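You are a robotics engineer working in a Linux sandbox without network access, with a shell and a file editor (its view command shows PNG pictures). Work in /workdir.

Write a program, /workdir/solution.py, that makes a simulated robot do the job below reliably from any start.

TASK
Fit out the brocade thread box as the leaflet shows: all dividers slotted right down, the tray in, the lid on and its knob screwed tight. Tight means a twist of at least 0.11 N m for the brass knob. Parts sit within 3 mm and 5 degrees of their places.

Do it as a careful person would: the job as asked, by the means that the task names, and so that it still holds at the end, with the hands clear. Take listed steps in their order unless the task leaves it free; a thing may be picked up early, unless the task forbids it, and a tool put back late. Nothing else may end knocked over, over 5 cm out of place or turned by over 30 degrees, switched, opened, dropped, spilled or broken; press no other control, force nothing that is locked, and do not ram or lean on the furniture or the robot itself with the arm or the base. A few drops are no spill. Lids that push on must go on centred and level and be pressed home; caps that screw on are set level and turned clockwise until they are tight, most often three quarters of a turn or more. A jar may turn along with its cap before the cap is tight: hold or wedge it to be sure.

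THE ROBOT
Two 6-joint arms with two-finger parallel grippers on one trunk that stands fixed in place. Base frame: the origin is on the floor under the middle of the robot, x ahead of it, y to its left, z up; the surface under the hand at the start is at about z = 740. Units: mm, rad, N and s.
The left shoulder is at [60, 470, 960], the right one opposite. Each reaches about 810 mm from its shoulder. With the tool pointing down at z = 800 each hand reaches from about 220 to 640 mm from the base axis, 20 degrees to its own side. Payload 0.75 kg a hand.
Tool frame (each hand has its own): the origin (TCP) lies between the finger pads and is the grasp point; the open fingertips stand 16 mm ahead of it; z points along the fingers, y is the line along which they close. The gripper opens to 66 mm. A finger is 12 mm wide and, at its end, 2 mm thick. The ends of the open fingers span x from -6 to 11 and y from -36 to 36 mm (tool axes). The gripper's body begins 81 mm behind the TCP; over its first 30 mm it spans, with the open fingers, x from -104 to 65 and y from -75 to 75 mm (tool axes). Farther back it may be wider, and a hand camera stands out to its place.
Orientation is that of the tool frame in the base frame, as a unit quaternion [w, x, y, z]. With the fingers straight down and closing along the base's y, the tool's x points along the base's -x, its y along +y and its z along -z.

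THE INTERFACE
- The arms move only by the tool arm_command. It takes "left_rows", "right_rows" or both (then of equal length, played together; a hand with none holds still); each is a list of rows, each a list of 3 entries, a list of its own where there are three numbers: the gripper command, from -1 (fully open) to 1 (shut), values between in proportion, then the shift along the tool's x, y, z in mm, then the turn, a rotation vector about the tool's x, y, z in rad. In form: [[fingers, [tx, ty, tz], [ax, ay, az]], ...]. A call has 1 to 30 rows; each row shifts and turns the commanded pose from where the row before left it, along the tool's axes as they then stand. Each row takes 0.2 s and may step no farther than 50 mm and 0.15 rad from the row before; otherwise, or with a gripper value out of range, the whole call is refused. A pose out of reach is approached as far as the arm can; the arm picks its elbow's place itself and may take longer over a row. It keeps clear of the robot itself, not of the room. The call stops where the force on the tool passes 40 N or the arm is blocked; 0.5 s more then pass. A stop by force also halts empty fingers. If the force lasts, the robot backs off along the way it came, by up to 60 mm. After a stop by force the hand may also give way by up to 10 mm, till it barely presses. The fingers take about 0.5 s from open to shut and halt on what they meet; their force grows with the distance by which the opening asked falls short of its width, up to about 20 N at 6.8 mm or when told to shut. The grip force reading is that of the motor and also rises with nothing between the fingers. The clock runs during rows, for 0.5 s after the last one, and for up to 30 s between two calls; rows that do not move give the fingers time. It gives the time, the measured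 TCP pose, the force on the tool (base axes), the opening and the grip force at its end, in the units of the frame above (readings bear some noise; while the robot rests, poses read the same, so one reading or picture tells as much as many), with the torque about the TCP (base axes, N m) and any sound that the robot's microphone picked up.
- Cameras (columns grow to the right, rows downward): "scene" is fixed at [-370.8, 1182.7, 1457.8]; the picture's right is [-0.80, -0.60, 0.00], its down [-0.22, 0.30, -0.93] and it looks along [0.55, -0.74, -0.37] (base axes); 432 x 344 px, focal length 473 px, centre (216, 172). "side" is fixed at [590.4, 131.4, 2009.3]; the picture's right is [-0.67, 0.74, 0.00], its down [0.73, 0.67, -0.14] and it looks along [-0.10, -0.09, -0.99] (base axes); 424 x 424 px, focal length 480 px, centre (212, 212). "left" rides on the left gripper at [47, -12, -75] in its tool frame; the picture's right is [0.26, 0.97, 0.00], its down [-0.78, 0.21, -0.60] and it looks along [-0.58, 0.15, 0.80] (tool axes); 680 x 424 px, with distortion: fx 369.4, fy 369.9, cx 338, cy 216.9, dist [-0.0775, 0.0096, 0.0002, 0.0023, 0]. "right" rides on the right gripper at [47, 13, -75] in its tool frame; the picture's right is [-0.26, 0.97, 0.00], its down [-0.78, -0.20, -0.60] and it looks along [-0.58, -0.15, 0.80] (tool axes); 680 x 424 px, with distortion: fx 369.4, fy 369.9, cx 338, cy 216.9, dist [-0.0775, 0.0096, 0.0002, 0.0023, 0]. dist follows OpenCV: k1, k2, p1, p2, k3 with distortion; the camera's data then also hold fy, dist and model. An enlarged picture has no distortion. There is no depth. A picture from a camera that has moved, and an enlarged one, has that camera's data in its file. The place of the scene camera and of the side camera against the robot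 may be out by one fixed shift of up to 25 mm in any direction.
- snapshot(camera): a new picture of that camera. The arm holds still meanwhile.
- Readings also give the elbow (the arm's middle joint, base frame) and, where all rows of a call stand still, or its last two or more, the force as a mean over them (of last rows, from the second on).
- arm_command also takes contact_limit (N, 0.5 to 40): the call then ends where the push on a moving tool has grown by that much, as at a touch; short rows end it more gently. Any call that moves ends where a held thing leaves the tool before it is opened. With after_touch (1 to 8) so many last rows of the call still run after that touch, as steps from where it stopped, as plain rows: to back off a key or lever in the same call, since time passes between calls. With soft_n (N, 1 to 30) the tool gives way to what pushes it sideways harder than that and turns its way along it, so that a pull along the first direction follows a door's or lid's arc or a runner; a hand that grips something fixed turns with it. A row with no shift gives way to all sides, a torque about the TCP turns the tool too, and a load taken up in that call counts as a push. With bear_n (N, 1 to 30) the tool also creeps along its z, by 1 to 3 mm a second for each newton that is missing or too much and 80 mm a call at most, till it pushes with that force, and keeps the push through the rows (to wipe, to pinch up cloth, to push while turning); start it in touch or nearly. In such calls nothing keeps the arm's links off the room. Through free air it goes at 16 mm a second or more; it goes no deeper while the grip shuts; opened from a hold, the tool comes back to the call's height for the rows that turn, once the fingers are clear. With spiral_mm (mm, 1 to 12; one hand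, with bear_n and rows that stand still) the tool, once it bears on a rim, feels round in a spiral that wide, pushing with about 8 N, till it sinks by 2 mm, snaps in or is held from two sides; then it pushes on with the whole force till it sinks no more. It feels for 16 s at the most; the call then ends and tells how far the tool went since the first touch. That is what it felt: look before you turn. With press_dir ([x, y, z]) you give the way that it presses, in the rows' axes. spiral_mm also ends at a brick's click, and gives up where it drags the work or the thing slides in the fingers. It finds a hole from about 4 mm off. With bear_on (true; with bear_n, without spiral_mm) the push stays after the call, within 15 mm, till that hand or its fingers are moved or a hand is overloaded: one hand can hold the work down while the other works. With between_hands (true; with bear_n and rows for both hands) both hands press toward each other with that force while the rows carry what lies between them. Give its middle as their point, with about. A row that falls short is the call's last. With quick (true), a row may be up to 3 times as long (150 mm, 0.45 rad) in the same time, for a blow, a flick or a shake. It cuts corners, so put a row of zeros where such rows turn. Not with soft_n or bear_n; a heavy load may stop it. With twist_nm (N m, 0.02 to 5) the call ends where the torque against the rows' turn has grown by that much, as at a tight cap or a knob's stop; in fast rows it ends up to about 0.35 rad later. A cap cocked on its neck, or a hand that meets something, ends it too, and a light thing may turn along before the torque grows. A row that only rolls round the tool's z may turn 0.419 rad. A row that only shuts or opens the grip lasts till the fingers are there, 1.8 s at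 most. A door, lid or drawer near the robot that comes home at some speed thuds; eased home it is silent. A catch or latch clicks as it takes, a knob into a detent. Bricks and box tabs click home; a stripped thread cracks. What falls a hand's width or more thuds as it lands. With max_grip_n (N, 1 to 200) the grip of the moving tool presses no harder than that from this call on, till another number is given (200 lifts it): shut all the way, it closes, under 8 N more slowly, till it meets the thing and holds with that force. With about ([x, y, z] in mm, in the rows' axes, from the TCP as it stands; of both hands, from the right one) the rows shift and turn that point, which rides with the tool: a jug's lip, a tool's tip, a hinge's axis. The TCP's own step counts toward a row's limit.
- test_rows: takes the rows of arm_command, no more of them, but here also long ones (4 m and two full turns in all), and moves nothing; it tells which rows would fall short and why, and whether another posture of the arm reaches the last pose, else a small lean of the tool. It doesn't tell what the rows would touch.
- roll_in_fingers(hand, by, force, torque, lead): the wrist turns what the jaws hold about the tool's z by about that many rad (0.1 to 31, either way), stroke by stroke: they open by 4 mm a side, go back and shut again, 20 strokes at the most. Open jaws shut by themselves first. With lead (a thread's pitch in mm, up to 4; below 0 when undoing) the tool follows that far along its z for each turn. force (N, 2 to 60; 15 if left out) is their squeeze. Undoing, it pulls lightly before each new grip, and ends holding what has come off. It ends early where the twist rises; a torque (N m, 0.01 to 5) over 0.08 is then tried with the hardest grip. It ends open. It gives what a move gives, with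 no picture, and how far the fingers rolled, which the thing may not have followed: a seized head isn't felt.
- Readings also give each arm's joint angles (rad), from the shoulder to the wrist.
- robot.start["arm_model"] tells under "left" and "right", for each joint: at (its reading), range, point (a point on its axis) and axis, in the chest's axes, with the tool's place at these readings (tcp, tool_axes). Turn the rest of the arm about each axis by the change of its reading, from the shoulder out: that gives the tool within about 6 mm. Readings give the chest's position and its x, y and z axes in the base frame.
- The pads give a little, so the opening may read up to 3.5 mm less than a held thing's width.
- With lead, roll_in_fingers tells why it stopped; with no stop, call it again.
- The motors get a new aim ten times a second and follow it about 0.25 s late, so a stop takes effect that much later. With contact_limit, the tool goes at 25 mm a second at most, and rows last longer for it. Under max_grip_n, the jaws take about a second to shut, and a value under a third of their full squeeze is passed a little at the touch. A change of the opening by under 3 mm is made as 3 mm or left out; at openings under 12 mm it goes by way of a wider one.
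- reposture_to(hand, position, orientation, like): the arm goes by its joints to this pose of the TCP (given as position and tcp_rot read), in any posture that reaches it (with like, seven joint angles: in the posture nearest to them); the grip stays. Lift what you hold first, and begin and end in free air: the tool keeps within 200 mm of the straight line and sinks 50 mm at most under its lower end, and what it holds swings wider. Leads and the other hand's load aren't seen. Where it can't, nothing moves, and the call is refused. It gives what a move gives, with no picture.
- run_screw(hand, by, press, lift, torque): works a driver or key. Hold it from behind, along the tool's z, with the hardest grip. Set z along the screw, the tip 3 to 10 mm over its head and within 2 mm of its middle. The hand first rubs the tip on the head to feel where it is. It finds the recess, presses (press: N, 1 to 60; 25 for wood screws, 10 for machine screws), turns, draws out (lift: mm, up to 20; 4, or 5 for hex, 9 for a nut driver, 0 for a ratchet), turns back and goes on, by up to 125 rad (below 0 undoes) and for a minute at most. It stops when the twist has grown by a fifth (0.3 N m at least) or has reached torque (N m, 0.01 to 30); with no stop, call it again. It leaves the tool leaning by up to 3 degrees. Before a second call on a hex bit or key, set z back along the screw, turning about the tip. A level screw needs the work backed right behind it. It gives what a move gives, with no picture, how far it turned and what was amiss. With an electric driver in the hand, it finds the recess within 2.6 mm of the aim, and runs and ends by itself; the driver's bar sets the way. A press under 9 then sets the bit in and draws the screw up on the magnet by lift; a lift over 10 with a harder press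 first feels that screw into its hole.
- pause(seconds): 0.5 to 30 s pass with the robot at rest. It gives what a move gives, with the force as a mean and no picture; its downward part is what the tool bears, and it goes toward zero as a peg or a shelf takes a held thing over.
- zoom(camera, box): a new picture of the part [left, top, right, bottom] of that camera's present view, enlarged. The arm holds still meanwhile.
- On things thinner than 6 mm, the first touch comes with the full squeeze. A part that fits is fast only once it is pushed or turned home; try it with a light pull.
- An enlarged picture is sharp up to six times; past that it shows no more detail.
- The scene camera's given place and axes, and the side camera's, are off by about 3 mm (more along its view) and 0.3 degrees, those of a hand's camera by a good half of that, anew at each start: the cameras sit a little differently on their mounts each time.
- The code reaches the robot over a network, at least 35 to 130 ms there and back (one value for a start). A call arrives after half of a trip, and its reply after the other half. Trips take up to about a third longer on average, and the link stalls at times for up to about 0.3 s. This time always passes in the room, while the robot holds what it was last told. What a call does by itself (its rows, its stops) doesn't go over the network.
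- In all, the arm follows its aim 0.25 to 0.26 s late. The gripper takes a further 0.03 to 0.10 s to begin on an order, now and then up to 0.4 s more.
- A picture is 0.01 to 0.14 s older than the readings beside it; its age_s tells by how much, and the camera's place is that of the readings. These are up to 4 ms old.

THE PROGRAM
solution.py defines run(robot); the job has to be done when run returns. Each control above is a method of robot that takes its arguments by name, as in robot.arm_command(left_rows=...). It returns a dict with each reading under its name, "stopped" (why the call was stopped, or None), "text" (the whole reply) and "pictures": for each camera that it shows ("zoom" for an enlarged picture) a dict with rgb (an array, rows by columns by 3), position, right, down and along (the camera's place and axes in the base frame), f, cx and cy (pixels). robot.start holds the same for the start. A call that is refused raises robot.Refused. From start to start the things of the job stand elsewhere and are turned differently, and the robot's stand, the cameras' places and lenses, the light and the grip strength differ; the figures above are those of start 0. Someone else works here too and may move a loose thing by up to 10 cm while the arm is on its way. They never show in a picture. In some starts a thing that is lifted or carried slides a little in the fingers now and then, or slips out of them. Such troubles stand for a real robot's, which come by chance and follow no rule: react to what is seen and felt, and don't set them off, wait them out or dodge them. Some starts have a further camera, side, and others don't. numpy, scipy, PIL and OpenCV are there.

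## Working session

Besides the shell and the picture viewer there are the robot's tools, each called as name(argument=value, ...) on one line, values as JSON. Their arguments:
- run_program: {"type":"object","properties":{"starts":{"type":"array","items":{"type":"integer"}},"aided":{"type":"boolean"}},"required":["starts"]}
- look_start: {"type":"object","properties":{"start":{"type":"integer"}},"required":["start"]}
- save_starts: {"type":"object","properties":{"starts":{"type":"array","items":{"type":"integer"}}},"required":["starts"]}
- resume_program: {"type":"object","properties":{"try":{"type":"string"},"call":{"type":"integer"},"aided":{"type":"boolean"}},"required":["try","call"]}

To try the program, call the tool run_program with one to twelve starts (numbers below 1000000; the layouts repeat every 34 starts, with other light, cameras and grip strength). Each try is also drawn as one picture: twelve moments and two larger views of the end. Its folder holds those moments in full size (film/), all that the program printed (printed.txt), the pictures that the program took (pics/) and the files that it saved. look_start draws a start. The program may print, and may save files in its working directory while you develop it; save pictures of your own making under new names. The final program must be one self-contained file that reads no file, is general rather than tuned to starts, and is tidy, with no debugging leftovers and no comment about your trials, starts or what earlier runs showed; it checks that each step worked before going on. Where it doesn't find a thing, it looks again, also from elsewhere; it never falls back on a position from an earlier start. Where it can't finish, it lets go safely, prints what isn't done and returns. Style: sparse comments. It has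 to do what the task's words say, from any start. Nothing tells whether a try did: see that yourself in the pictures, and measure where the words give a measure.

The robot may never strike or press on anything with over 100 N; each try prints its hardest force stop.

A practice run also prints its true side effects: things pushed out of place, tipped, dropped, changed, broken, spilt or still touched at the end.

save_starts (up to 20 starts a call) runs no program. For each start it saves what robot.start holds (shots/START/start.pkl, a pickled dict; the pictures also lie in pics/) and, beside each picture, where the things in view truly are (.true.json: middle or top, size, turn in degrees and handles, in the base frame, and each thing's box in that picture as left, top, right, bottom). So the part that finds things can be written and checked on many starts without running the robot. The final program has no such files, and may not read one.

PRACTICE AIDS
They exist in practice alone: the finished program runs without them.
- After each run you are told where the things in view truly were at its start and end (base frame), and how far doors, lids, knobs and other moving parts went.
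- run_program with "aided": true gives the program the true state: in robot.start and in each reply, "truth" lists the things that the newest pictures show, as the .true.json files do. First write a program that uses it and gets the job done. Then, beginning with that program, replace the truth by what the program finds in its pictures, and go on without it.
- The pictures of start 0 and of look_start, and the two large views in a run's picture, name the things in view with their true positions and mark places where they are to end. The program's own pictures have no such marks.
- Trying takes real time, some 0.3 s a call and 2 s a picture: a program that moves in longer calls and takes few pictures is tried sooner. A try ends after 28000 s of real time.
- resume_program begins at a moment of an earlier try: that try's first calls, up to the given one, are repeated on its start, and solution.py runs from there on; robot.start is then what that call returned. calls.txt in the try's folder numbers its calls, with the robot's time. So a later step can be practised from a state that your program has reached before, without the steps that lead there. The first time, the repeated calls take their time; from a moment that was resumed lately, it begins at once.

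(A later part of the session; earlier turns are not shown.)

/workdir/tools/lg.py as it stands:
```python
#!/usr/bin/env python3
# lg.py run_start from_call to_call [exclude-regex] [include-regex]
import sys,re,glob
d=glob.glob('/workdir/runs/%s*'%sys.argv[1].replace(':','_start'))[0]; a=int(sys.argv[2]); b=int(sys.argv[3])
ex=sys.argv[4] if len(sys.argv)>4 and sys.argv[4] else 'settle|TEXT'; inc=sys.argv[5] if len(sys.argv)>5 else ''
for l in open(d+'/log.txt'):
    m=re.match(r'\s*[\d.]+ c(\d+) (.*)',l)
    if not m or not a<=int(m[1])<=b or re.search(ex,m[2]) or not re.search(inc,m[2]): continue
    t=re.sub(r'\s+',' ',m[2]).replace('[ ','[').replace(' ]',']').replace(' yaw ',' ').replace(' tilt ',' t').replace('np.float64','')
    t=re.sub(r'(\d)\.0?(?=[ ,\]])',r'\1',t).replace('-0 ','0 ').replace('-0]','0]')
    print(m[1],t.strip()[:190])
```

View /tmp/m.png

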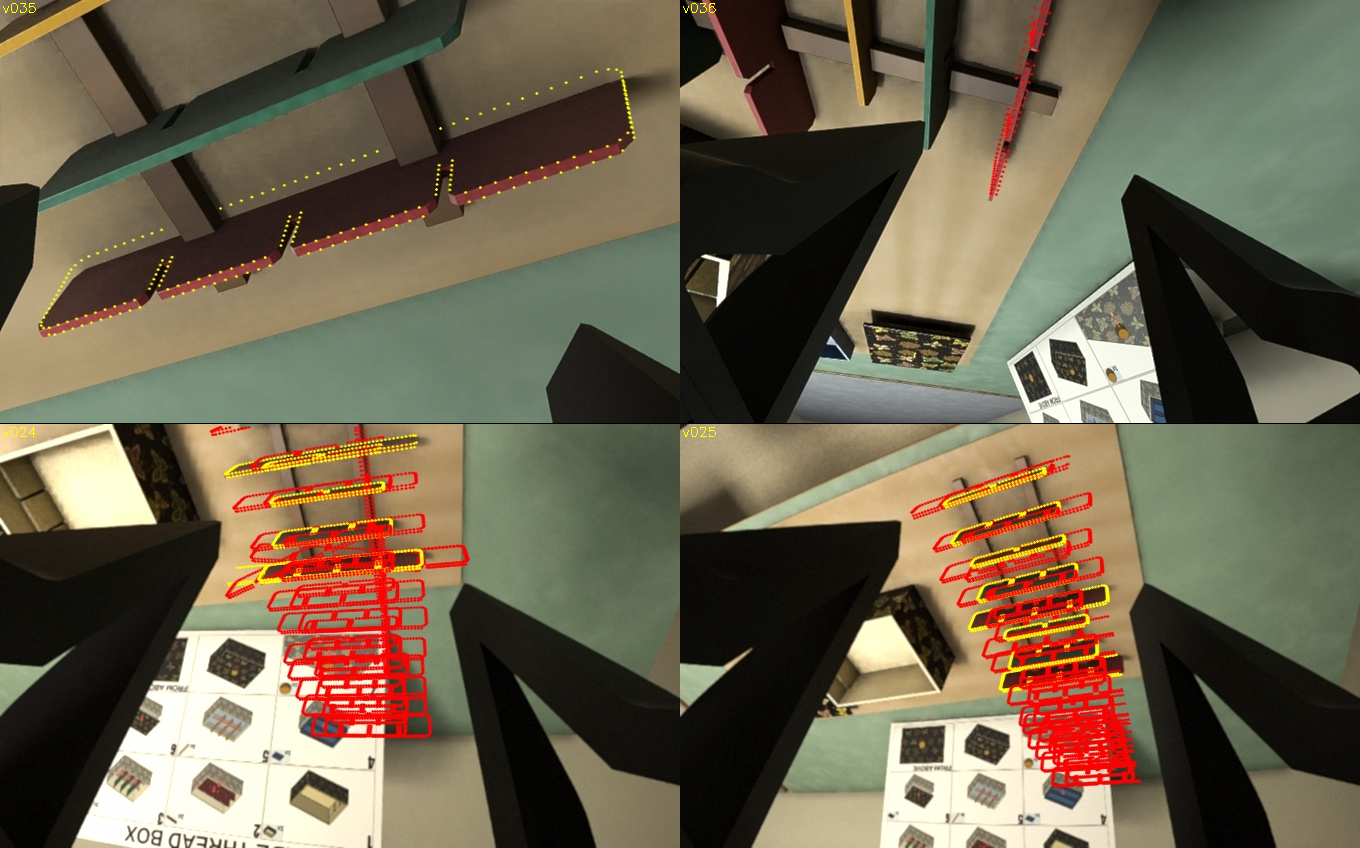

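```bash
cd /workdir && rm -f /tmp/m.png; python3 - <<'E'
import cv2,numpy as np,pickle
ims=[]
for n in (36,37):
    ims.append(cv2.imread('runs/033_start116/v%03d.jpg'%n))
for n in (37,38):
    ims.append(cv2.imdecode(pickle.load(open('runs/033_start116/v%03d.pkl'%n,'rb'))['pic']['rgb'],1)[:,:,::-1])
cv2.imwrite('/tmp/m.png',cv2.resize(np.vstack([np.hstack(ims[:2]),np.hstack(ims[2:])]),None,fx=1.3,fy=1.3,interpolation=cv2.INTER_CUBIC))
E
tools/lg.py 033:116 0 100 '' 'calib|left \[|right \[' | tail -3; tools/lg.py 033:116 162 177 'fit|TEXT'
```

```text
70 calib [629.9 36.3 743.7] 89.7 t0 [2.5 2 3.1 3.1 17 0.7 0.7 1.2 1.3 0.9 0.9 1]
70 left [-0.31 -0.73 0.58 2.3 -3.4 -0.06 -0.26 -0.04 -0.54 0.11] [-0.15 0.14 -0.05] [0.13 0.05 0.08]
70 right [0.34 0.23 -0.25 -1.99 -1.02 -3.24 0 -0.22 0.05 -0.4] [0.35 -0.15 0.08] [0.1 -0.06 -0.15]
162 lift 1.8 [1.2 -1.5 4.3] [0.4 0.2 0.2] [2.4 -0.2 -1.4]
165 settle 0 [-1.1 1.3 -5.1] [0.2 -0.7 0.1] [-1 0.4 -1]
166 settle 1 [-0.3 -0.2 0.1] [0.1 0.1 0.3] [-2.8 1.2 -0.1]
167 hover [1.3 -3.5 84.5] [-1 0 15] [-2.8 1.2 -0.1] 1.8
168 settle 0 [-1 -1.9 -0.3] [-0.3 0 0.1] [0.8 -1.3 0]
169 settle 0 [0.5 -0.2 0.4] [0.1 0.2 0.1] [0 0.9 0.2]
170 settle 0 [-0.1 0.8 -0.5] [0 0 0] [-0.3 0.2 -0.6]
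171 square seen [1.5 1.2 45] [-0.2 2 0.6] [-0.3 0.2 -0.6] 1.8
172 settle 0 [1 1.2 0.4] [0.2 0 -0.1] [-2.5 3.2 -1.8]
173 settle 1 [-0.4 -0.5 0.3] [-0.1 0 0.1] [-4.2 2.3 -1.2]
174 settle 0 [-1.4 -0.6 -1.5] [0 -0.1 -0.1] [1.8 -1.4 -0.5]
175 settle 1 [0.2 0.7 0.5] [0 -0.1 -0.1] [-0.7 1.3 -1.3]
176 settle 2 [-0.7 -1 0.1] [-0.1 0 -0.1] [3.6 -3 -0.2]
177 settle 3 [0.5 0.2 -0.5] [0 0.1 0.1] [0.8 -0.6 -1]
177 in [0.5 0.2 39] [0 0.1 0.1] [0.8 -0.6 -1] 1.8
```

View /tmp/m.png

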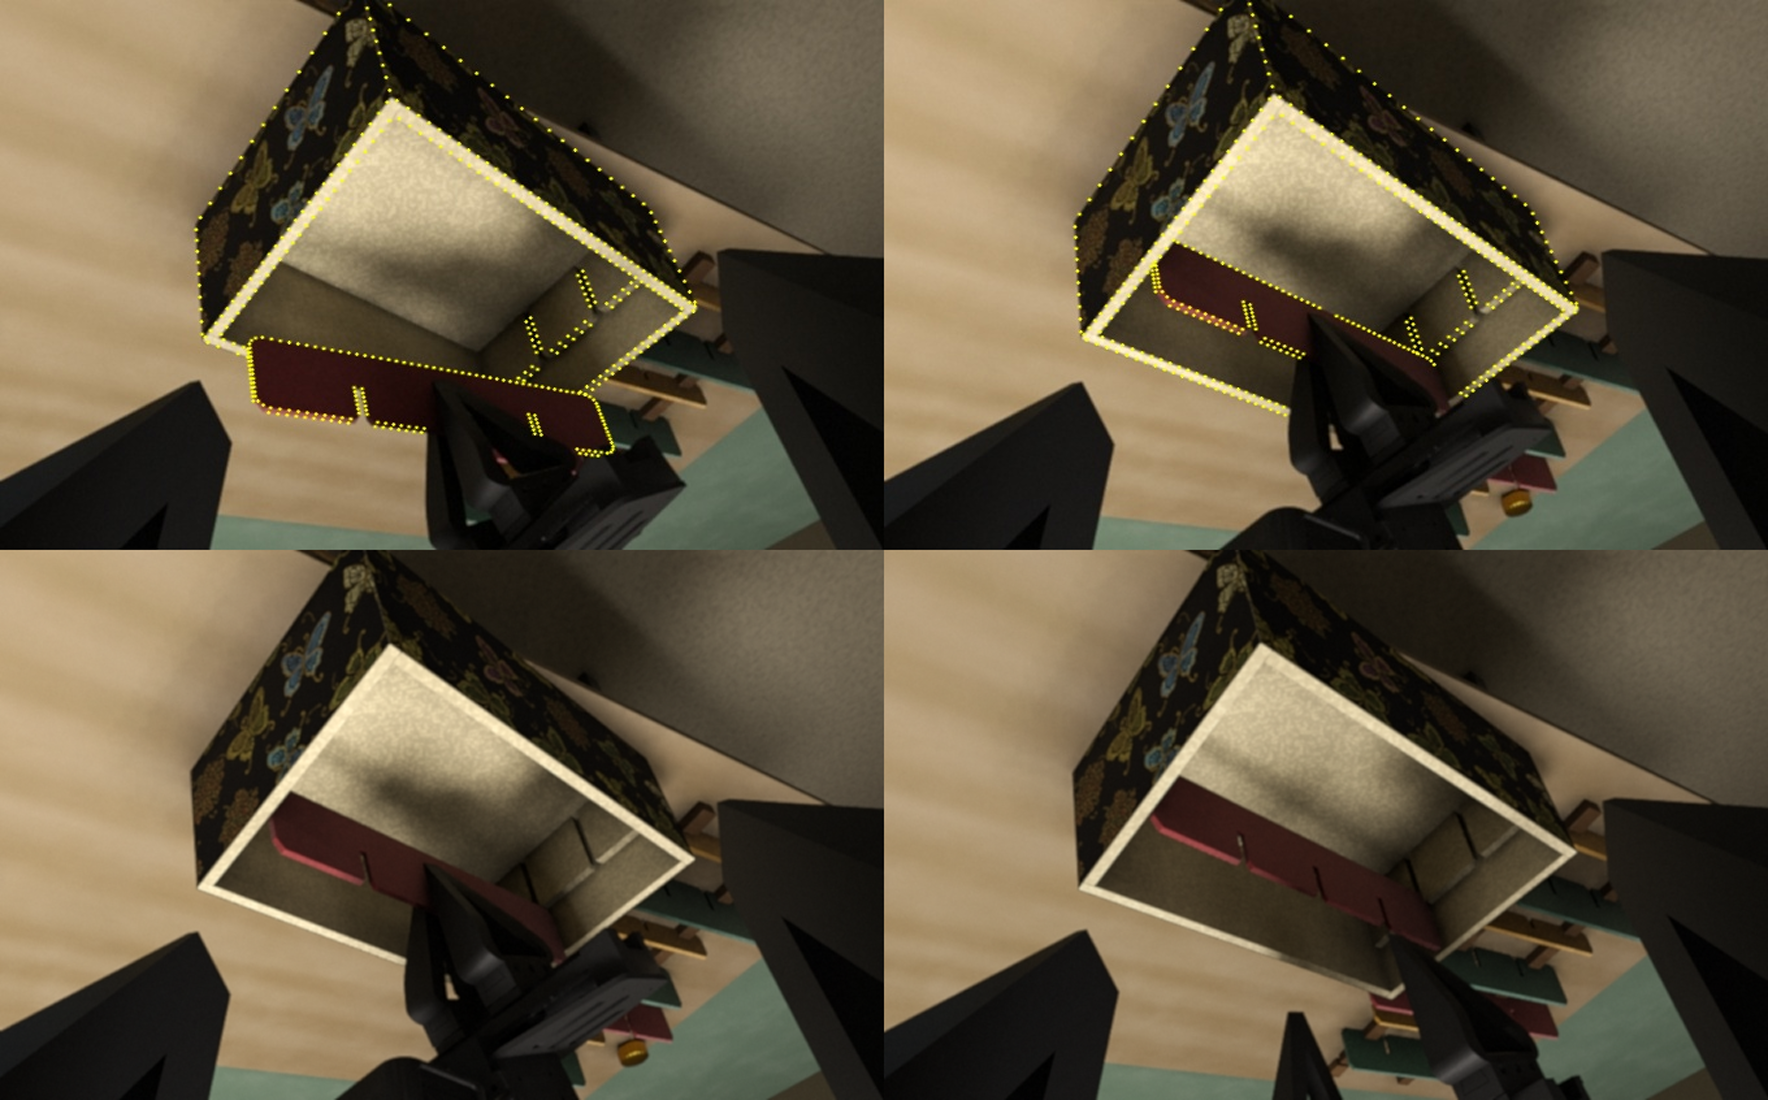

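```bash
cd /workdir && tools/lg.py 033:116 19 70 '' 'fit' | tail -14; for s in 104 109; do echo "== $s"; n=$(grep 'CHECKPOINT.*knob' runs/033_start$s/log.txt | awk '{print $4}'); tools/lg.py 033:$s $((n-14)) $((n+34)) 'TEXT' | head -42; done
```

```text
55 fit v017 box 0.78/304/337 [616.6 68.5 747.9] 93 t1.2 step [4.2 -5.3 1.8] [-0.2 -1.2 1.5] true [625, 40] 746 -90 0
58 fit v018 box 0.83/315/337 [614.8 62.8 745.6] 91.6 t0.5 step [1.4 -0.7 -0.4] [-0.1 -0.4 0.2] true [625, 40] 746 -90 0
61 fit v019 box 0.87/315/326 [612.8 59.9 743.1] 91.9 t0.2 step [-1.5 1.5 -3] [0 -0.2 0.5] true [625, 40] 746 -90 0
64 fit v020 box 0.86/340/352 [612.5 59.6 742.7] 91.8 t0.2 step [-1.8 1.7 -3.3] [0.1 -0.2 0.4] true [625, 40] 746 -90 0
67 fit v021 box 0.83/357/382 [615.5 62.7 745.9] 91.6 t0.5 step [1.3 -1.4 -0.1] [-0.2 -0.5 0.2] true [625, 40] 746 -90 0
70 fit v022 box 0.79/351/380 [615.7 61.5 747] 91.8 t0.4 step [0 -1.5 0.9] [-0.2 -0.4 0.4] true [625, 40] 746 -90 0
70 fit v001 long 0.79/199/201 [753.1 296.2 738.4] 89.5 t0.2 step [2.2 -1 -5.4] [0.2 0 1.5] true [745, 300] 746 -90 0
70 fit v001 long 0.23/79/219 [347.5 -107.7 743.2] 97 t0.2 step [0.7 2.4 -0.5] [0.1 -0.1 -3] true [625, 300] 746 -90 0
70 fit v001 long 0.75/192/201 [632.4 296.9 739.7] 89.7 t0.1 step [2.9 -0.3 -4.1] [0.1 -0.1 1.7] true [625, 300] 746 -90 0
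70 fit v001 long 0.35/103/212 [385.3 -50.6 736] 88.6 t0.9 step [9.4 1 -7.8] [0.1 -0.9 0.6] true [625, 300] 746 -90 0
70 fit v001 long 0.37/114/212 [386.5 -95.5 732.6] 88.3 t1.2 step [12.4 -1 -11.2] [-0.1 -1.2 -3.7] true [625, 300] 746 -90 0
70 fit v001 long 0.35/102/214 [384.1 24.7 747.4] 87.7 t0.5 step [-5.3 1.7 3.6] [-0.2 0.5 -0.3] true [625, 300] 746 -90 0
70 fit v001 long 0.30/81/161 [346.6 -138.5 750.6] 93.3 t0.8 step [-6.1 4 6.8] [-0.5 0.7 -2.7] true [625, 300] 746 -90 0
70 fit v001 long 0.37/113/212 [384.5 -121.4 733.1] 90.1 t1.1 step [10.6 1.9 -10.6] [0.3 -1.1 2.1] true [625, 300] 746 -90 0
== 104
440 down [7.9 -4.2 9.9] [-4.1 -4.1 0.2] [0.7 0.9 0.4] 4.7
441 rub [-3.3 0.5 0.4] [-4.7 -3.6 0.4] [4.4 8.6 1.3] 4.7
442 rub [-0.1 -0.2 0.6] [-4.6 -3.6 0.5] [-4 -7.3 2.6] 4.7
443 rub [0.1 -0.1 0.6] [-4.5 -3.5 0.5] [-3.4 -7.4 2.2] 4.7
450 fit v081 box 0.91/53/54 [406.7 52.2 744.6] 73.6 t0.1 step [-0.9 0.7 -0.5] [0.1 0 -0.1] true [408, 46] 746 -107 0
450 fit v081 lid 0.59/50/116 [406.7 52 816.9] 73.6 t0.3 step [0 0 0.3] [0 -0.1 0] true [408, 47] 818 -107 0
454 fit v082 box 0.88/47/49 [408.5 50.6 745.9] 72.8 t0.3 step [-1 -2.1 1.4] [-0.2 -0.1 -0.8] true [408, 46] 746 -107 0
454 fit v082 lid 0.59/79/137 [406.9 51.4 818.3] 73.6 t0.1 step [0.6 1.5 0.3] [0.3 0.2 0.8] true [408, 47] 818 -107 0
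454 LID? [0.6 1.1] [406.7 52 744.5] 73.6 t0 [408.1 50.4 745.9] 72.8 t0.0
454 CHECKPOINT 454 knob
454 ===== knob left cost 0.9 lean 0
458 fit v083 knob 0.85/34/34 [374.7 257.8 748.3] 44.3 t0.2 step [9.3 -2.2 3.2] [-0.2 -0.1 -0.5] true [380, 252] 746 66 0
461 fit v084 knob 0.68/25/34 [376.1 256.7 747] 44.3 t0 step [-0.3 0.4 1.9] [0 0 0] true [380, 252] 746 66 0
463 settle 0 [2.2 -1.8 1.6] [-0.3 -0.2 0] [-0.4 0.1 -0.2]
464 settle 1 [1.4 -0.2 1.7] [-0.2 -0.2 0] [-0.8 0.2 -0.6]
465 settle 2 [0.9 -1.2 1.1] [-0.1 -0.2 0] [-0.1 0 -0.1]
466 settle 0 [0.3 -0.5 0.9] [0.1 0 0.1] [-0.7 0.1 -0.2]
466 at grasp [-0.5 -0.3 -0.9] [0 0.1 -0.1]
467 shut 25 [1.5 -1.2 0.2]
468 lift 25 [-0.4 0.5 0.1] [0 -0.1 0] [-0.7 1.3 -2.1]
470 fit v085 knob 0.48/19/34 [375.4 257.8 766.5] 44.5 t0.1 step [-0.1 0.4 2] [0 0 0] true [380, 253] 765 66 0
474 settle 0 [0.5 -1.9 -4.5] [-0.8 -0.2 -0.1] [-2.6 2.7 -2.7]
475 settle 1 [-0.3 0.1 0.7] [0 0.1 0] [-2.8 3.8 -1.9]
476 borne [1 -5.1 9] [-0.9 2 158.2] [0.7 -1.3 7.3]
477 started [1.2 -4.1 8] [0.5 -2 -162.5] [0.6 0.1 5.8]
480 settle 0 [-2.2 0.3 1.4] [-0.2 -0.1 0.3] [0 -0.7 0]
481 settle 1 [-1.5 0 0.2] [0.1 0 -0.1] [-0.4 -0.2 0.9]
482 settle 2 [-0.4 -0.7 -0.2] [0 0.1 0.2] [0.9 -2.4 0.3]
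483 settle 3 [0.6 0 1.3] [-0.1 0 -0.1] [1.1 -1.7 0.8]
484 LOST the knob did not start on its stud
== 109
479 down [8.2 -4.4 9.9] [-4.2 -3.9 0.2] [0.8 1.1 0.8] 4.5
480 rub [-2.5 0.5 1] [-4.2 -3.4 -0.1] [4.3 6.6 0.8] 4.6
481 rub [-0.7 0.3 0.3] [-4.3 -3.7 -0.1] [-4.8 -6.5 3.8] 4.6
482 rub [0.1 0.3 0.1] [-4.2 -3.5 0] [-3.7 -6 6.2] 4.8
489 fit v099 box 0.92/53/54 [344.2 -3.5 743.8] 64.2 t0.1 step [-1.3 0.5 0.4] [0.1 0.1 -0.3] true [347, -3] 746 -115 0
489 fit v099 lid 0.57/47/117 [344.5 -3.5 816.1] 64.3 t0.4 step [0.1 -0.1 0.3] [0.2 -0.2 0.1] true [347, -2] 818 -115 0
493 fit v100 box 0.71/53/62 [343.8 -5.2 743] 64.3 t0.1 step [-1.7 -0.3 -0.9] [0 -0.1 0.1] true [347, -3] 746 -115 0
493 fit v100 lid 0.71/97/140 [343.7 -4.3 815.6] 64.5 t0.3 step [0.9 0.6 0.6] [0.1 0.2 0.2] true [347, -2] 818 -115 0
493 LID? [0.9 1] [344.4 -3.5 743.8] 64.2 t0 [343.9 -5.3 743] 64.3 t0.0
493 CHECKPOINT 493 knob
493 ===== knob right cost 1.4 lean 0
496 fit v101 knob 0.86/34/34 [269.5 -157.2 745.7] 1.5 t0.2 step [-1.2 -1.1 2.3] [0.1 -0.1 1.3] true [275, -155] 746 -25 0
499 fit v102 knob 0.58/27/34 [269.9 -155.6 744] 1.5 t0 step [-0.5 0.3 0.6] [0 0 0] true [275, -155] 746 -25 0
501 settle 0 [3.7 2.8 0.5] [0.7 -0.7 0.1] [-0.8 -0.1 -0.8]
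502 settle 1 [0.3 1.5 0] [0.5 0 0.1] [-0.5 0.5 -0.8]
503 settle 2 [1 -0.6 -1] [-0.3 -0.1 0] [-1.2 -0.6 -0.5]
504 settle 0 [0.6 -0.1 0.6] [0 -0.1 -0.1] [0.3 -1.2 -0.8]
504 at grasp [-0.3 -0.5 -0.6] [0.1 -0.1 0.1]
505 shut 24.5 [1.1 0.5 1.6]
506 lift 24.5 [0.8 -1.4 -0.9] [0.1 0 -0.1] [-1.5 -1.2 -1.6]
508 fit v103 knob 0.48/21/34 [269.9 -157.8 764.6] 1.8 t0.3 step [-0.2 0.3 0.4] [0 0 0] true [275, -157] 766 -25 0
512 settle 0 [1.6 -0.1 -2.3] [0.4 -0.1 0] [2.3 3.3 0.5]
513 settle 1 [-1 1.6 -2.1] [0.4 -0.1 0] [-1.3 -1 -2.2]
514 settle 2 [-1.4 -1.3 2.3] [-0.4 0.3 0.2] [0.9 2.7 -0.3]
515 settle 3 [-0.8 -0.8 -0.1] [-0.2 0.1 -0.1] [1.8 3.9 -0.2]
516 settle 4 [0.6 0.4 0.3] [0.1 -0.3 0] [-0.7 -2.9 -0.9]
517 borne [2.5 2.4 9.2] [-0.7 -1.5 154.2] [1 1.8 10.4]
518 STOPPED arm_command stopped in row 8 (right hand): the held thing left the tool; the commanded pose is now the measured one
518 LOST a part slipped out of the right hand
524 fit v104 knob 0.00/0/0 [308 76 743.4] 0 t0 step [0 0 0] [0 0 0] true [363, -59] 824 -95 90
524 fit v104 knob 0.00/0/0 [404 40 743.4] 0 t0 step [0 0 0] [0 0 0] true [363, -59] 824 -95 90
524 fit v104 knob 0.00/0/0 [268 -8 743.4] 0 t0 step [0 0 0] [0 0 0] true [363, -59] 824 -95 90
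524 fit v104 knob 0.51/14/24 [299.5 274.4 741] 0.2 t0.3 step [-4.5 -1.6 -2.5] [-0.2 0.2 0.2] true [363, -59] 824 -95 90
524 fit v104 knob 0.00/0/0 [424 132 743.4] 0 t0 step [0 0 0] [0 0 0] true [363, -59] 824 -95 90
524 fit v104 knob 0.00/0/0 [292 44 743.4] 0 t0 step [0 0 0] [0 0 0] true [363, -59] 824 -95 90
524 fit v104 knob 0.00/0/0 [360 -52 743.4] 0 t0 step [0 0 0] [0 0 0] true [363, -59] 824 -95 90
524 fit v104 knob 0.32/13/34 [306.4 197.8 742] -0.2 t0.2 step [2.4 -2.2 -1.4] [-0.2 -0.1 -0.2] true [363, -59] 824 -95 90
527 fit v105 knob 0.00/0/0 [452 84 743.4] 0 t0 step [0 0 0] [0 0 0] true [363, -59] 824 -95 90
527 fit v105 knob 0.00/0/0 [368 -28 743.4] 0 t0 step [0 0 0] [0 0 0] true [363, -59] 824 -95 90
527 fit v105 knob 0.00/0/0 [364 80 743.4] 0 t0 step [0 0 0] [0 0 0] true [363, -59] 824 -95 90
527 fit v105 knob 0.00/0/0 [440 56 743.4] 0 t0 step [0 0 0] [0 0 0] true [363, -59] 824 -95 90
527 fit v105 knob 0.00/0/0 [392 76 743.4] 0 t0 step [0 0 0] [0 0 0] true [363, -59] 824 -95 90
```

```bash
cd /workdir && ls && wc -l src/* && cat mk.sh tail.py exp.py tools/hook.py && cat src/a_geom.py src/b_shapes.py
```

```text
__pycache__
begin.py
exp.py
exp2.py
exp3.py
exp4.py
exp5.py
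exp6.py
lib0.py
mk.sh
pics
runs
shots
solution.py
src
src_v1
src_v2
src_v3
src_v4
start0
tail.py
tools
  113 src/a_geom.py
  184 src/b_shapes.py
  259 src/c_vision.py
  286 src/d_arm.py
  269 src/e_cell.py
  325 src/f_hands.py
  324 src/g_job.py
 1760 total
#!/bin/sh
# usage: mk.sh [expfile] [statefile]
cd /workdir; cat src/[a-g]_*.py tools/hook.py ${1:-exp.py} tail.py > solution.py
[ -n "$2" ] && echo "STATE='$(cat $2)'" >> solution.py
python3 -m py_compile solution.py
def run(robot):
    try: main(Spy(robot))
    except Exception as e:
        log(_tb.format_exc()); print('EXC',repr(e))
def main(robot):
    Job(robot).work(); log('FINISHED'); print('finished')


# ======== development hooks (never in the final program)
import pickle as _pk, time as _time, traceback as _tb
np.set_printoptions(precision=2, suppress=True, linewidth=200)
_LOG = open('log.txt', 'w'); _N = [0]; _TRUTH = {}; _T = [0.]
_KIND = {'low divider': 'low', 'cross divider': 'cross', 'long divider': 'long', 'lift-out tray': 'tray',
         'brocade thread box': 'box', 'brocade lid': 'lid', 'brass knob': 'knob'}
def log(*a):
    print('%6.1f c%d' % (_T[0], _TRUTH.get('calls', 0)), *a, file=_LOG, flush=True)
class Spy:
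    def __init__(s, robot):
        s._r = robot; s.start = robot.start; s.Refused = robot.Refused; _TRUTH['now'] = robot.start.get('truth')
    def __getattr__(s, n):
        f = getattr(s._r, n)
        def call(**k):
            r = f(**k); _TRUTH['calls'] = _TRUTH.get('calls', 0) + 1; _TRUTH['reply'] = r
            _T[0] = r.get('t', _T[0])
            if r.get('truth'): _TRUTH['now'] = r['truth']
            if r.get('pictures'): _TRUTH['pic'] = next(iter(r['pictures'].values()))
            if r.get('stopped'): log('STOPPED', n, r['stopped'])
            extra = [l for l in r['text'].split('\n') if not l.startswith(('t:', 'left', 'right', 'chest', 'arm_command stops so far', 'stops so far', 'stopped in')) and l.strip()]
            if extra and n not in ('snapshot', 'zoom'): log('TEXT', n, ' | '.join(extra)[:400])
            return r
        return call
def true_things():
    return [(_KIND[t['name']], turned([*t['centre'][:2], t['foot_top_z'][0]], np.radians(t['yaw'])), t) for t in _TRUTH['now'] or () if t['name'] in _KIND]
def show(T): return '%s yaw %.1f tilt %.1f' % (np.round(T[:3, 3], 1), np.degrees(yaw_of(T)), tilt_of(T))
def showd(d): return '%s %s' % (np.round(d[:3], 1), np.round(np.degrees(d[3:]), 1))
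_view = Arm.view
def _v(self, reply):
    v = _view(self, reply); _N[0] += 1; v.n = _N[0]; v.canvas = v.rgb[:, :, ::-1].astype(np.uint8).copy()
    pic = dict(_TRUTH['pic']); pic['rgb'] = cv2.imencode('.png', np.asarray(pic['rgb']))[1]
    _pk.dump(dict(pic=pic, T=v.T, q=v.q, hand=self.name, opening=self.opening, truth=reply.get('truth')), open('v%03d.pkl' % v.n, 'wb'))
    cv2.imwrite('v%03d.jpg' % v.n, v.canvas)
    return v
Arm.view = _v
_fit = fit
def fit(views, shape, T0, cov, others=(), tries=2):
    f = _fit(views, shape, T0, cov, others, tries); v = views[0]
    if hasattr(v, 'n'):
        kind = ([k for k in SHAPES if SHAPES[k] is shape] + ['?'])[0]
        tt = [(np.linalg.norm(T[:3, 3] - f.T[:3, 3]), t) for k, T, t in true_things() if k == kind]
        t = min(tt, key=lambda x: x[0])[1] if tt else None
        log('  fit v%03d %s %.2f/%d/%d' % (v.n, kind, f.score, f.count, f.shown), show(f.T), 'step', showd(offset(T0, f.T)),
            'true %s %s %s %s' % (t['centre'][:2], t['foot_top_z'][0], t['yaw'], t['tilt']) if t else '')
        for p in Edges(v, shape, f.T, others).uv:
            cv2.circle(v.canvas, tuple(np.rint(p * 16).astype(int)), 12, (0, 255, 255) if f.score > .5 else (0, 0, 255), -1, cv2.LINE_AA, 4)
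        cv2.imwrite('v%03d.jpg' % v.n, v.canvas)
    return f
_cal = calibrate
def calibrate(arms, sightings, box):
    B, m = _cal(arms, sightings, box)
    if len(sightings) > 9:
        log('calib', show(B), m.round(1))
        for a in arms: log('  ', a.name, np.degrees(a.errors[:10]), a.errors[10:13], np.degrees(a.errors[13:]))
    return B, m
_rows = Arm.rows; _JL = []
def _r(self, rows, **o):
    r = _rows(self, rows, **o)
    _JL.append((self.name, self.solve(self.aim, self.q), self.q, self.chain(self.q)[1], r[self.name + '_force'], r[self.name + '_ft_torque'], r['stopped'], len(rows)))
    _pk.dump(_JL, open('joints.pkl', 'wb'))
    return r
Arm.rows = _r

def checkpoint(c, name=''):
    import base64, zlib
    objs = c.arms + c.things + ([c.rest] if c.rest else [])
    def enc(v):
        if isinstance(v, (Thing, Arm)): return ('ref', [i for i, o in enumerate(objs) if o is v][0])
        if isinstance(v, list): return [enc(x) for x in v]
        if isinstance(v, View): return ('view', {k: x for k, x in v.__dict__.items() if k in ('h', 'w', 'f', 'c', 'dist', 'T')})
        return v
    dump = [{k: enc(v) for k, v in o.__dict__.items() if k not in ('robot', 'shape')} for o in objs + [c]]
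    n = _TRUTH.get('calls', 0)
    open('state%04d.b64' % n, 'w').write(base64.b64encode(zlib.compress(_pk.dumps((dump, n, _N[0])))).decode())
    log('CHECKPOINT', n, name)
def restore(robot, text):
    import base64, zlib
    dump, n, v = _pk.loads(zlib.decompress(base64.b64decode(text)))
    _TRUTH['calls'] = n; _N[0] = v
    objs = [Arm.__new__(Arm), Arm.__new__(Arm)] + [Thing(d['kind']) for d in dump[2:-1]] + [Job(robot) if 0 else Job.__new__(Job)]
    def dec(v):
        if isinstance(v, list): return [dec(x) for x in v]
        if isinstance(v, tuple) and len(v) == 2 and isinstance(v[0], str):
            if v[0] == 'ref': return objs[v[1]]
            w = View.__new__(View); w.__dict__.update(v[1]); return w
        return v
    for o, d in zip(objs, dump): o.__dict__.update({k: dec(v) for k, v in d.items()})
    for o in objs[:2] + objs[-1:]: o.robot = robot
    return objs[-1]
"""Fits out the brocade thread box: dividers, tray, lid and knob, in the leaflet's order."""
from copy import copy
from functools import cache
from itertools import islice, product

import cv2
import numpy as np
from scipy.optimize import least_squares
from scipy.spatial.transform import Rotation

UP = np.array([0., 0., 1.])
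HANDS = ('left', 'right')


# ---------------------------------------------------------------- geometry

def unit(v):
    v = np.asarray(v, float)
    return v / np.maximum(np.linalg.norm(v, axis=-1, keepdims=True), 1e-9)


def wrap(angle, period=2 * np.pi):
    return (angle + period / 2) % period - period / 2


def rot(v):
    return cv2.Rodrigues(np.asarray(v, float))[0]


def rotvec(R):
    return Rotation.from_matrix(R).as_rotvec()


def square(axes):
    """The rotation whose columns are nearest to these three axes."""
    u, _, v = np.linalg.svd(np.array(axes, float).T)
    return u @ v


def pose(p=(0, 0, 0), R=None):
    T = np.eye(4)
    T[:3, 3] = p
    if R is not None:
        T[:3, :3] = R
    return T


def shifted(T, shifts):
    poses = np.tile(T, (len(shifts), 1, 1))
    poses[:, :3, 3] += shifts
    return poses


def about(point, turn):
    return pose(point, rot(turn)) @ pose(-np.asarray(point, float))


def turned(p, yaw):
    return pose(p, rot([0, 0, yaw]))


def inv(T):
    return pose(-T[:3, :3].T @ T[:3, 3], T[:3, :3].T)


def apply(T, P):
    return np.asarray(P, float) @ T[:3, :3].T + T[:3, 3]


def yaw_of(T):
    return np.arctan2(T[1, 0], T[0, 0])


def tilt_of(T):
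    return np.degrees(np.arccos(np.clip(T[2, 2], -1, 1)))


def nudge(T, d):
    """T shifted by d[:3] and turned by d[3:], both in its own axes."""
    return T @ pose(d[:3], rot(d[3:]))


def offset(A, B):
    """The d for which nudge(A, d) is B."""
    D = inv(A) @ B
    return np.r_[D[:3, 3], rotvec(D[:3, :3])]


def raised(T, dz):
    return pose((0, 0, dz)) @ T


def between(A, B, s):
    R = A[:3, :3]
    return pose(A[:3, 3] + s * (B[:3, 3] - A[:3, 3]), R @ rot(s * rotvec(R.T @ B[:3, :3])))


def pointing(yaw, lean=0., tip=0.):
    """Tool axes for fingers that point down and lean toward yaw; tip leans them along their closing line."""
    return rot([0, 0, yaw]) @ np.diag([-1., 1., -1.]) @ rot([0, -lean, 0]) @ rot([tip, 0, 0])


def spread(mm, deg):
    """Covariance of a pose from its standard deviations."""
    return np.diag(np.r_[np.ones(3) * mm, np.radians(np.ones(3) * deg)] ** 2)


def carried(cov, M):
    """The covariance of T @ M, given that of T."""
    A = np.zeros((6, 6))
    A[:3, :3] = A[3:, 3:] = M[:3, :3].T
    A[:3, 3:] = M[:3, :3].T @ np.cross(np.eye(3), M[:3, 3]).T
    return A @ cov @ A.T

# ---------------------------------------------------------------- the parts

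BOX = np.array([200., 140., 78.])
WALL, FLOOR, LEDGE, LINER = 5., 4., 44., 5.
TRAY = np.array([188., 128., 26.])
TRAY_WALL, TRAY_FLOOR, SPINE_TOP = 3., 3., 25.
CARD, SLOT, MOUTH, CORNER = 3., 3.8, 2.5, 4.
LID, PLUG, STUD = np.array([206., 146., 10.]), 6., 10.
KNOB, NECK = (26., 18.), 6.
RAIL, RAILS_AT, RACK_SLOTS = (12., 320., 12.), (-38., 38.), np.arange(-140., 141., 40.)
LONG_AT, CROSS_AT = (-21.5, 21.5), (-47., 0., 47.)
BRIGHT = unit([1, 1, 1])
HUES = {'long': unit([1, -.7, -.3]), 'cross': unit([-1, .6, .4]), 'low': unit([.7, .3, -1]), 'tray': unit([-1, 0, 1]),
        'knob': unit([.8, .2, -1])}


class Shape:
    """Edges of a part as points, each with the two faces that meet there, and the blocks that hide them."""

    def __init__(self, hue=None, creases=.5, dark=False):
        self.hue, self.creases, self.dark, self.rows, self.blocks = hue, creases, dark, [], []

    def edge(self, a, b, n1, n2, convex=True, key=None, step=4., weight=1., tinted=True):
        a, b, n1, n2 = (np.array(v, float) for v in (a, b, n1, n2))
        t = unit(b - a)
        into = unit(np.cross(n1, t))
        into *= np.sign(into @ n2) * (-1 if convex else 1)
        n = max(1, int(np.linalg.norm(b - a) / step + .47))
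        key = np.zeros(3) if key is None else key
        hue = self.hue if tinted and self.hue is not None else np.zeros(3)
        for s in (np.arange(n) + .5) / n:
            self.rows.append(np.r_[a + s * (b - a), t, n1, n2, into, key, hue, weight])

    def ring(self, hx, hy, z, n1, outward, **more):
        for sx, sy in ((1, 0), (-1, 0), (0, 1), (0, -1)):
            c, d = np.array([sx * hx, sy * hy, z]), np.array([abs(sy) * hx, abs(sx) * hy, 0])
            self.edge(c - d, c + d, n1, (sx * outward, sy * outward, 0), **more)

    def posts(self, hx, hy, z0, z1, convex=True, **more):
        s = 1 if convex else -1
        for sx in (-1, 1):
            for sy in (-1, 1):
                self.edge((sx * hx, sy * hy, z0), (sx * hx, sy * hy, z1), (s * sx, 0, 0), (0, s * sy, 0), convex, **more)

    def drum(self, r, z0, z1, weight=1., sides=24):
        ring = [rot([0, 0, 2 * np.pi * i / sides])[:, 0] for i in range(sides)]
        for a, b, c in zip(ring, ring[1:] + ring[:1], ring[2:] + ring[:2]):
            self.edge(r * a + z1 * UP, r * b + z1 * UP, UP, unit(a + b), weight=weight)
            self.edge(r * a + z0 * UP, r * b + z0 * UP, -UP, unit(a + b), weight=weight / 2)
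            self.edge(r * b + z0 * UP, r * b + z1 * UP, unit(a + b), unit(b + c), step=2., weight=weight)
        self.block((-.7 * r, -.7 * r, z0), (.7 * r, .7 * r, z1))

    def block(self, lo, hi):
        self.blocks.append(np.sort([lo, hi], axis=0))

    def shell(self, size, wall, floor):
        hx, hy, h = size[0] / 2, size[1] / 2, size[2]
        self.block((-hx, -hy, 0), (hx, hy, floor))
        for s in (-1, 1):
            self.block((s * hx, -hy, 0), (s * (hx - wall), hy, h))
            self.block((-hx, s * hy, 0), (hx, s * (hy - wall), h))

    def card(self, length, z0, z1, slots, depth, corner):
        """An upright card along x; slots are cut from above if depth > 0, else from below."""
        h = length / 2

        def side(z, d):
            line = [(-h + corner, z)]
            for x in slots if d else ():
                m = np.sign(d) * MOUTH
                line += [(x - SLOT / 2 - MOUTH, z), (x - SLOT / 2, z - m), (x - SLOT / 2, z - d),
                         (x + SLOT / 2, z - d), (x + SLOT / 2, z - m), (x + SLOT / 2 + MOUTH, z)]
            return line + [(h - corner, z)]
        loop = (side(z0, min(depth, 0)) + [(h, z0 + corner), (h, z1 - corner)]
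                + side(z1, max(depth, 0))[::-1] + [(-h, z1 - corner), (-h, z0 + corner)])
        for (xa, za), (xb, zb) in zip(loop, loop[1:] + loop[:1]):
            if np.hypot(xb - xa, zb - za) < 4.5:
                continue
            n = unit([zb - za, 0, xa - xb])
            for s in (-1, 1):
                y = s * CARD / 2
                self.edge((xa, y, za), (xb, y, zb), n, (0, s, 0), key=BRIGHT if n[2] > .9 else None,
                          step=4. if abs(n[2]) > .9 else 2.5)
        self.block((-h, -CARD / 2, z0), (h, CARD / 2, z1))

    def done(self):
        r = np.array(self.rows)
        self.points, self.tangents, self.n1, self.n2, self.into, self.keys, self.hues = np.split(r[:, :21], 7, axis=1)
        self.weights = r[:, 21]
        self.blocks = np.array(self.blocks, float)
        lo, hi = self.points.min(0), self.points.max(0)
        self.corners = np.array([(x, y, z) for x in (lo[0], hi[0]) for y in (lo[1], hi[1]) for z in (lo[2], hi[2])])
        return self


def box_shape():
    s = Shape()
    hx, hy, h = BOX[0] / 2, BOX[1] / 2, BOX[2]
    ix, iy = hx - WALL, hy - WALL
    s.ring(hx, hy, h, UP, 1, key=BRIGHT, step=5.)
    s.ring(ix, iy, h, UP, -1, key=BRIGHT, step=5.)
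    s.ring(hx, hy, 0, -UP, 1, step=10., weight=.5)
    s.posts(hx, hy, 0, h, step=8.)
    s.shell(BOX, WALL, FLOOR)
    for e in (-1, 1):
        x = e * (ix - LINER)
        cuts = (-iy - SLOT / 2,) + LONG_AT + (iy + SLOT / 2,)
        for a, b in zip(cuts, cuts[1:]):
            s.edge((x, a + 5, LEDGE), (x, b - 5, LEDGE), UP, (-e, 0, 0), key=BRIGHT, step=6.)
            s.edge((e * ix, a + 5, LEDGE), (e * ix, b - 5, LEDGE), UP, (-e, 0, 0), False, key=BRIGHT, step=6.)
            s.block((x, a + SLOT / 2, 0), (e * ix, b - SLOT / 2, LEDGE))
        for y in LONG_AT:
            for d in (-1, 1):
                s.edge((x, y + d * SLOT / 2, FLOOR + 6), (x, y + d * SLOT / 2, LEDGE - 4), (-e, 0, 0), (0, -d, 0), step=5.)
    return s.done()


def tray_shape():
    s = Shape(HUES['tray'])
    hx, hy, h = TRAY[0] / 2, TRAY[1] / 2, TRAY[2]
    s.ring(hx, hy, h, UP, 1, key=BRIGHT, step=5.)
    s.ring(hx - TRAY_WALL, hy - TRAY_WALL, h, UP, -1, key=BRIGHT, step=5.)
    s.ring(hx - TRAY_WALL, hy - TRAY_WALL, TRAY_FLOOR, UP, -1, convex=False, key=BRIGHT, step=8., weight=.7)
    s.ring(hx, hy, 0, -UP, 1, step=8., weight=.7, tinted=False)
    s.posts(hx, hy, 0, h, tinted=False)
    s.shell(TRAY, TRAY_WALL, TRAY_FLOOR)
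    s.card(TRAY[0] - 2 * TRAY_WALL, TRAY_FLOOR, SPINE_TOP, CROSS_AT, 11., CORNER)
    return s.done()


def lid_shape():
    s = Shape(-BRIGHT, creases=0., dark=True)
    hx, hy = LID[:2] / 2 - .2
    s.ring(hx, hy, LID[2], UP, 1, step=5.)
    s.ring(hx, hy, PLUG, -UP, 1, step=5., weight=.3)
    s.block((-hx, -hy, PLUG), (hx, hy, LID[2]))
    return s.done()


def knob_shape():
    s = Shape(HUES['knob'], creases=0.)
    s.drum(KNOB[0] / 2 + .1, NECK, KNOB[1] - 1.7)
    return s.done()


def rack_shape():
    s = Shape(-BRIGHT)
    ends = np.r_[-RAIL[1] / 2, np.repeat(RACK_SLOTS, 2) + np.tile([-2, 2], len(RACK_SLOTS)), RAIL[1] / 2]
    w, h = RAIL[0] / 2, RAIL[2]
    for x, (a, b) in product(RAILS_AT, ends.reshape(-1, 2)):
        for e, y in ((-1, a), (1, b)):
            s.edge((x + e * w, a, h), (x + e * w, b, h), UP, (e, 0, 0), key=BRIGHT, step=7.)
            s.edge((x + e * w, a, 0), (x + e * w, b, 0), -UP, (e, 0, 0), step=12., weight=.4)
            if abs(y) == RAIL[1] / 2:
                s.edge((x - w, y, h), (x + w, y, h), UP, (0, e, 0), key=BRIGHT, step=2.)
        s.block((x - w, a, 0), (x + w, b, h))
    return s.done()


def fingers_shape():
    """The outline of the open fingertips as their own hand's camera sees it, in the tool's frame."""
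    s = Shape(-BRIGHT)
    for e in (-1, 1):
        s.edge((8, 33 * e, 15.85), (0, 33 * e, 15.9), (0, -e, 0), UP, step=.7)
        s.edge((8.65, 35 * e, 14), (15.45, 50 * e, -20), (1, 0, .3), (-.5, e, .5), step=2.4)
    s.block((-6, -36, 0), (-5, -35, 1))
    return s.done()


def divider_shape(kind):
    s = Shape(HUES[kind])
    length, height, slots, depth = DIVIDERS[kind]
    s.card(length, 0., height, slots, depth, CORNER)
    return s.done()


DIVIDERS = {'long': (189., 40., CROSS_AT, 20.), 'cross': (129., 40., LONG_AT, -20.), 'low': (121., 22., (0.,), -11.)}
SHAPES = {'fingers': fingers_shape(), 'box': box_shape(), 'tray': tray_shape(), 'lid': lid_shape(), 'knob': knob_shape(),
          'rack': rack_shape(), **{kind: divider_shape(kind) for kind in DIVIDERS}}

# The solid parts of a hand that holds something thin, in the tool's frame.
GRIPPER = np.array([[(-9, -9, -8), (11, 9, 17)], [(-16, -22, -40), (20, 22, -8)], [(-22, -35, -60), (24, 35, -40)],
                    [(-28, -45, -81), (30, 45, -60)], [(-104, -75, -220), (65, 75, -81)]], float)
```

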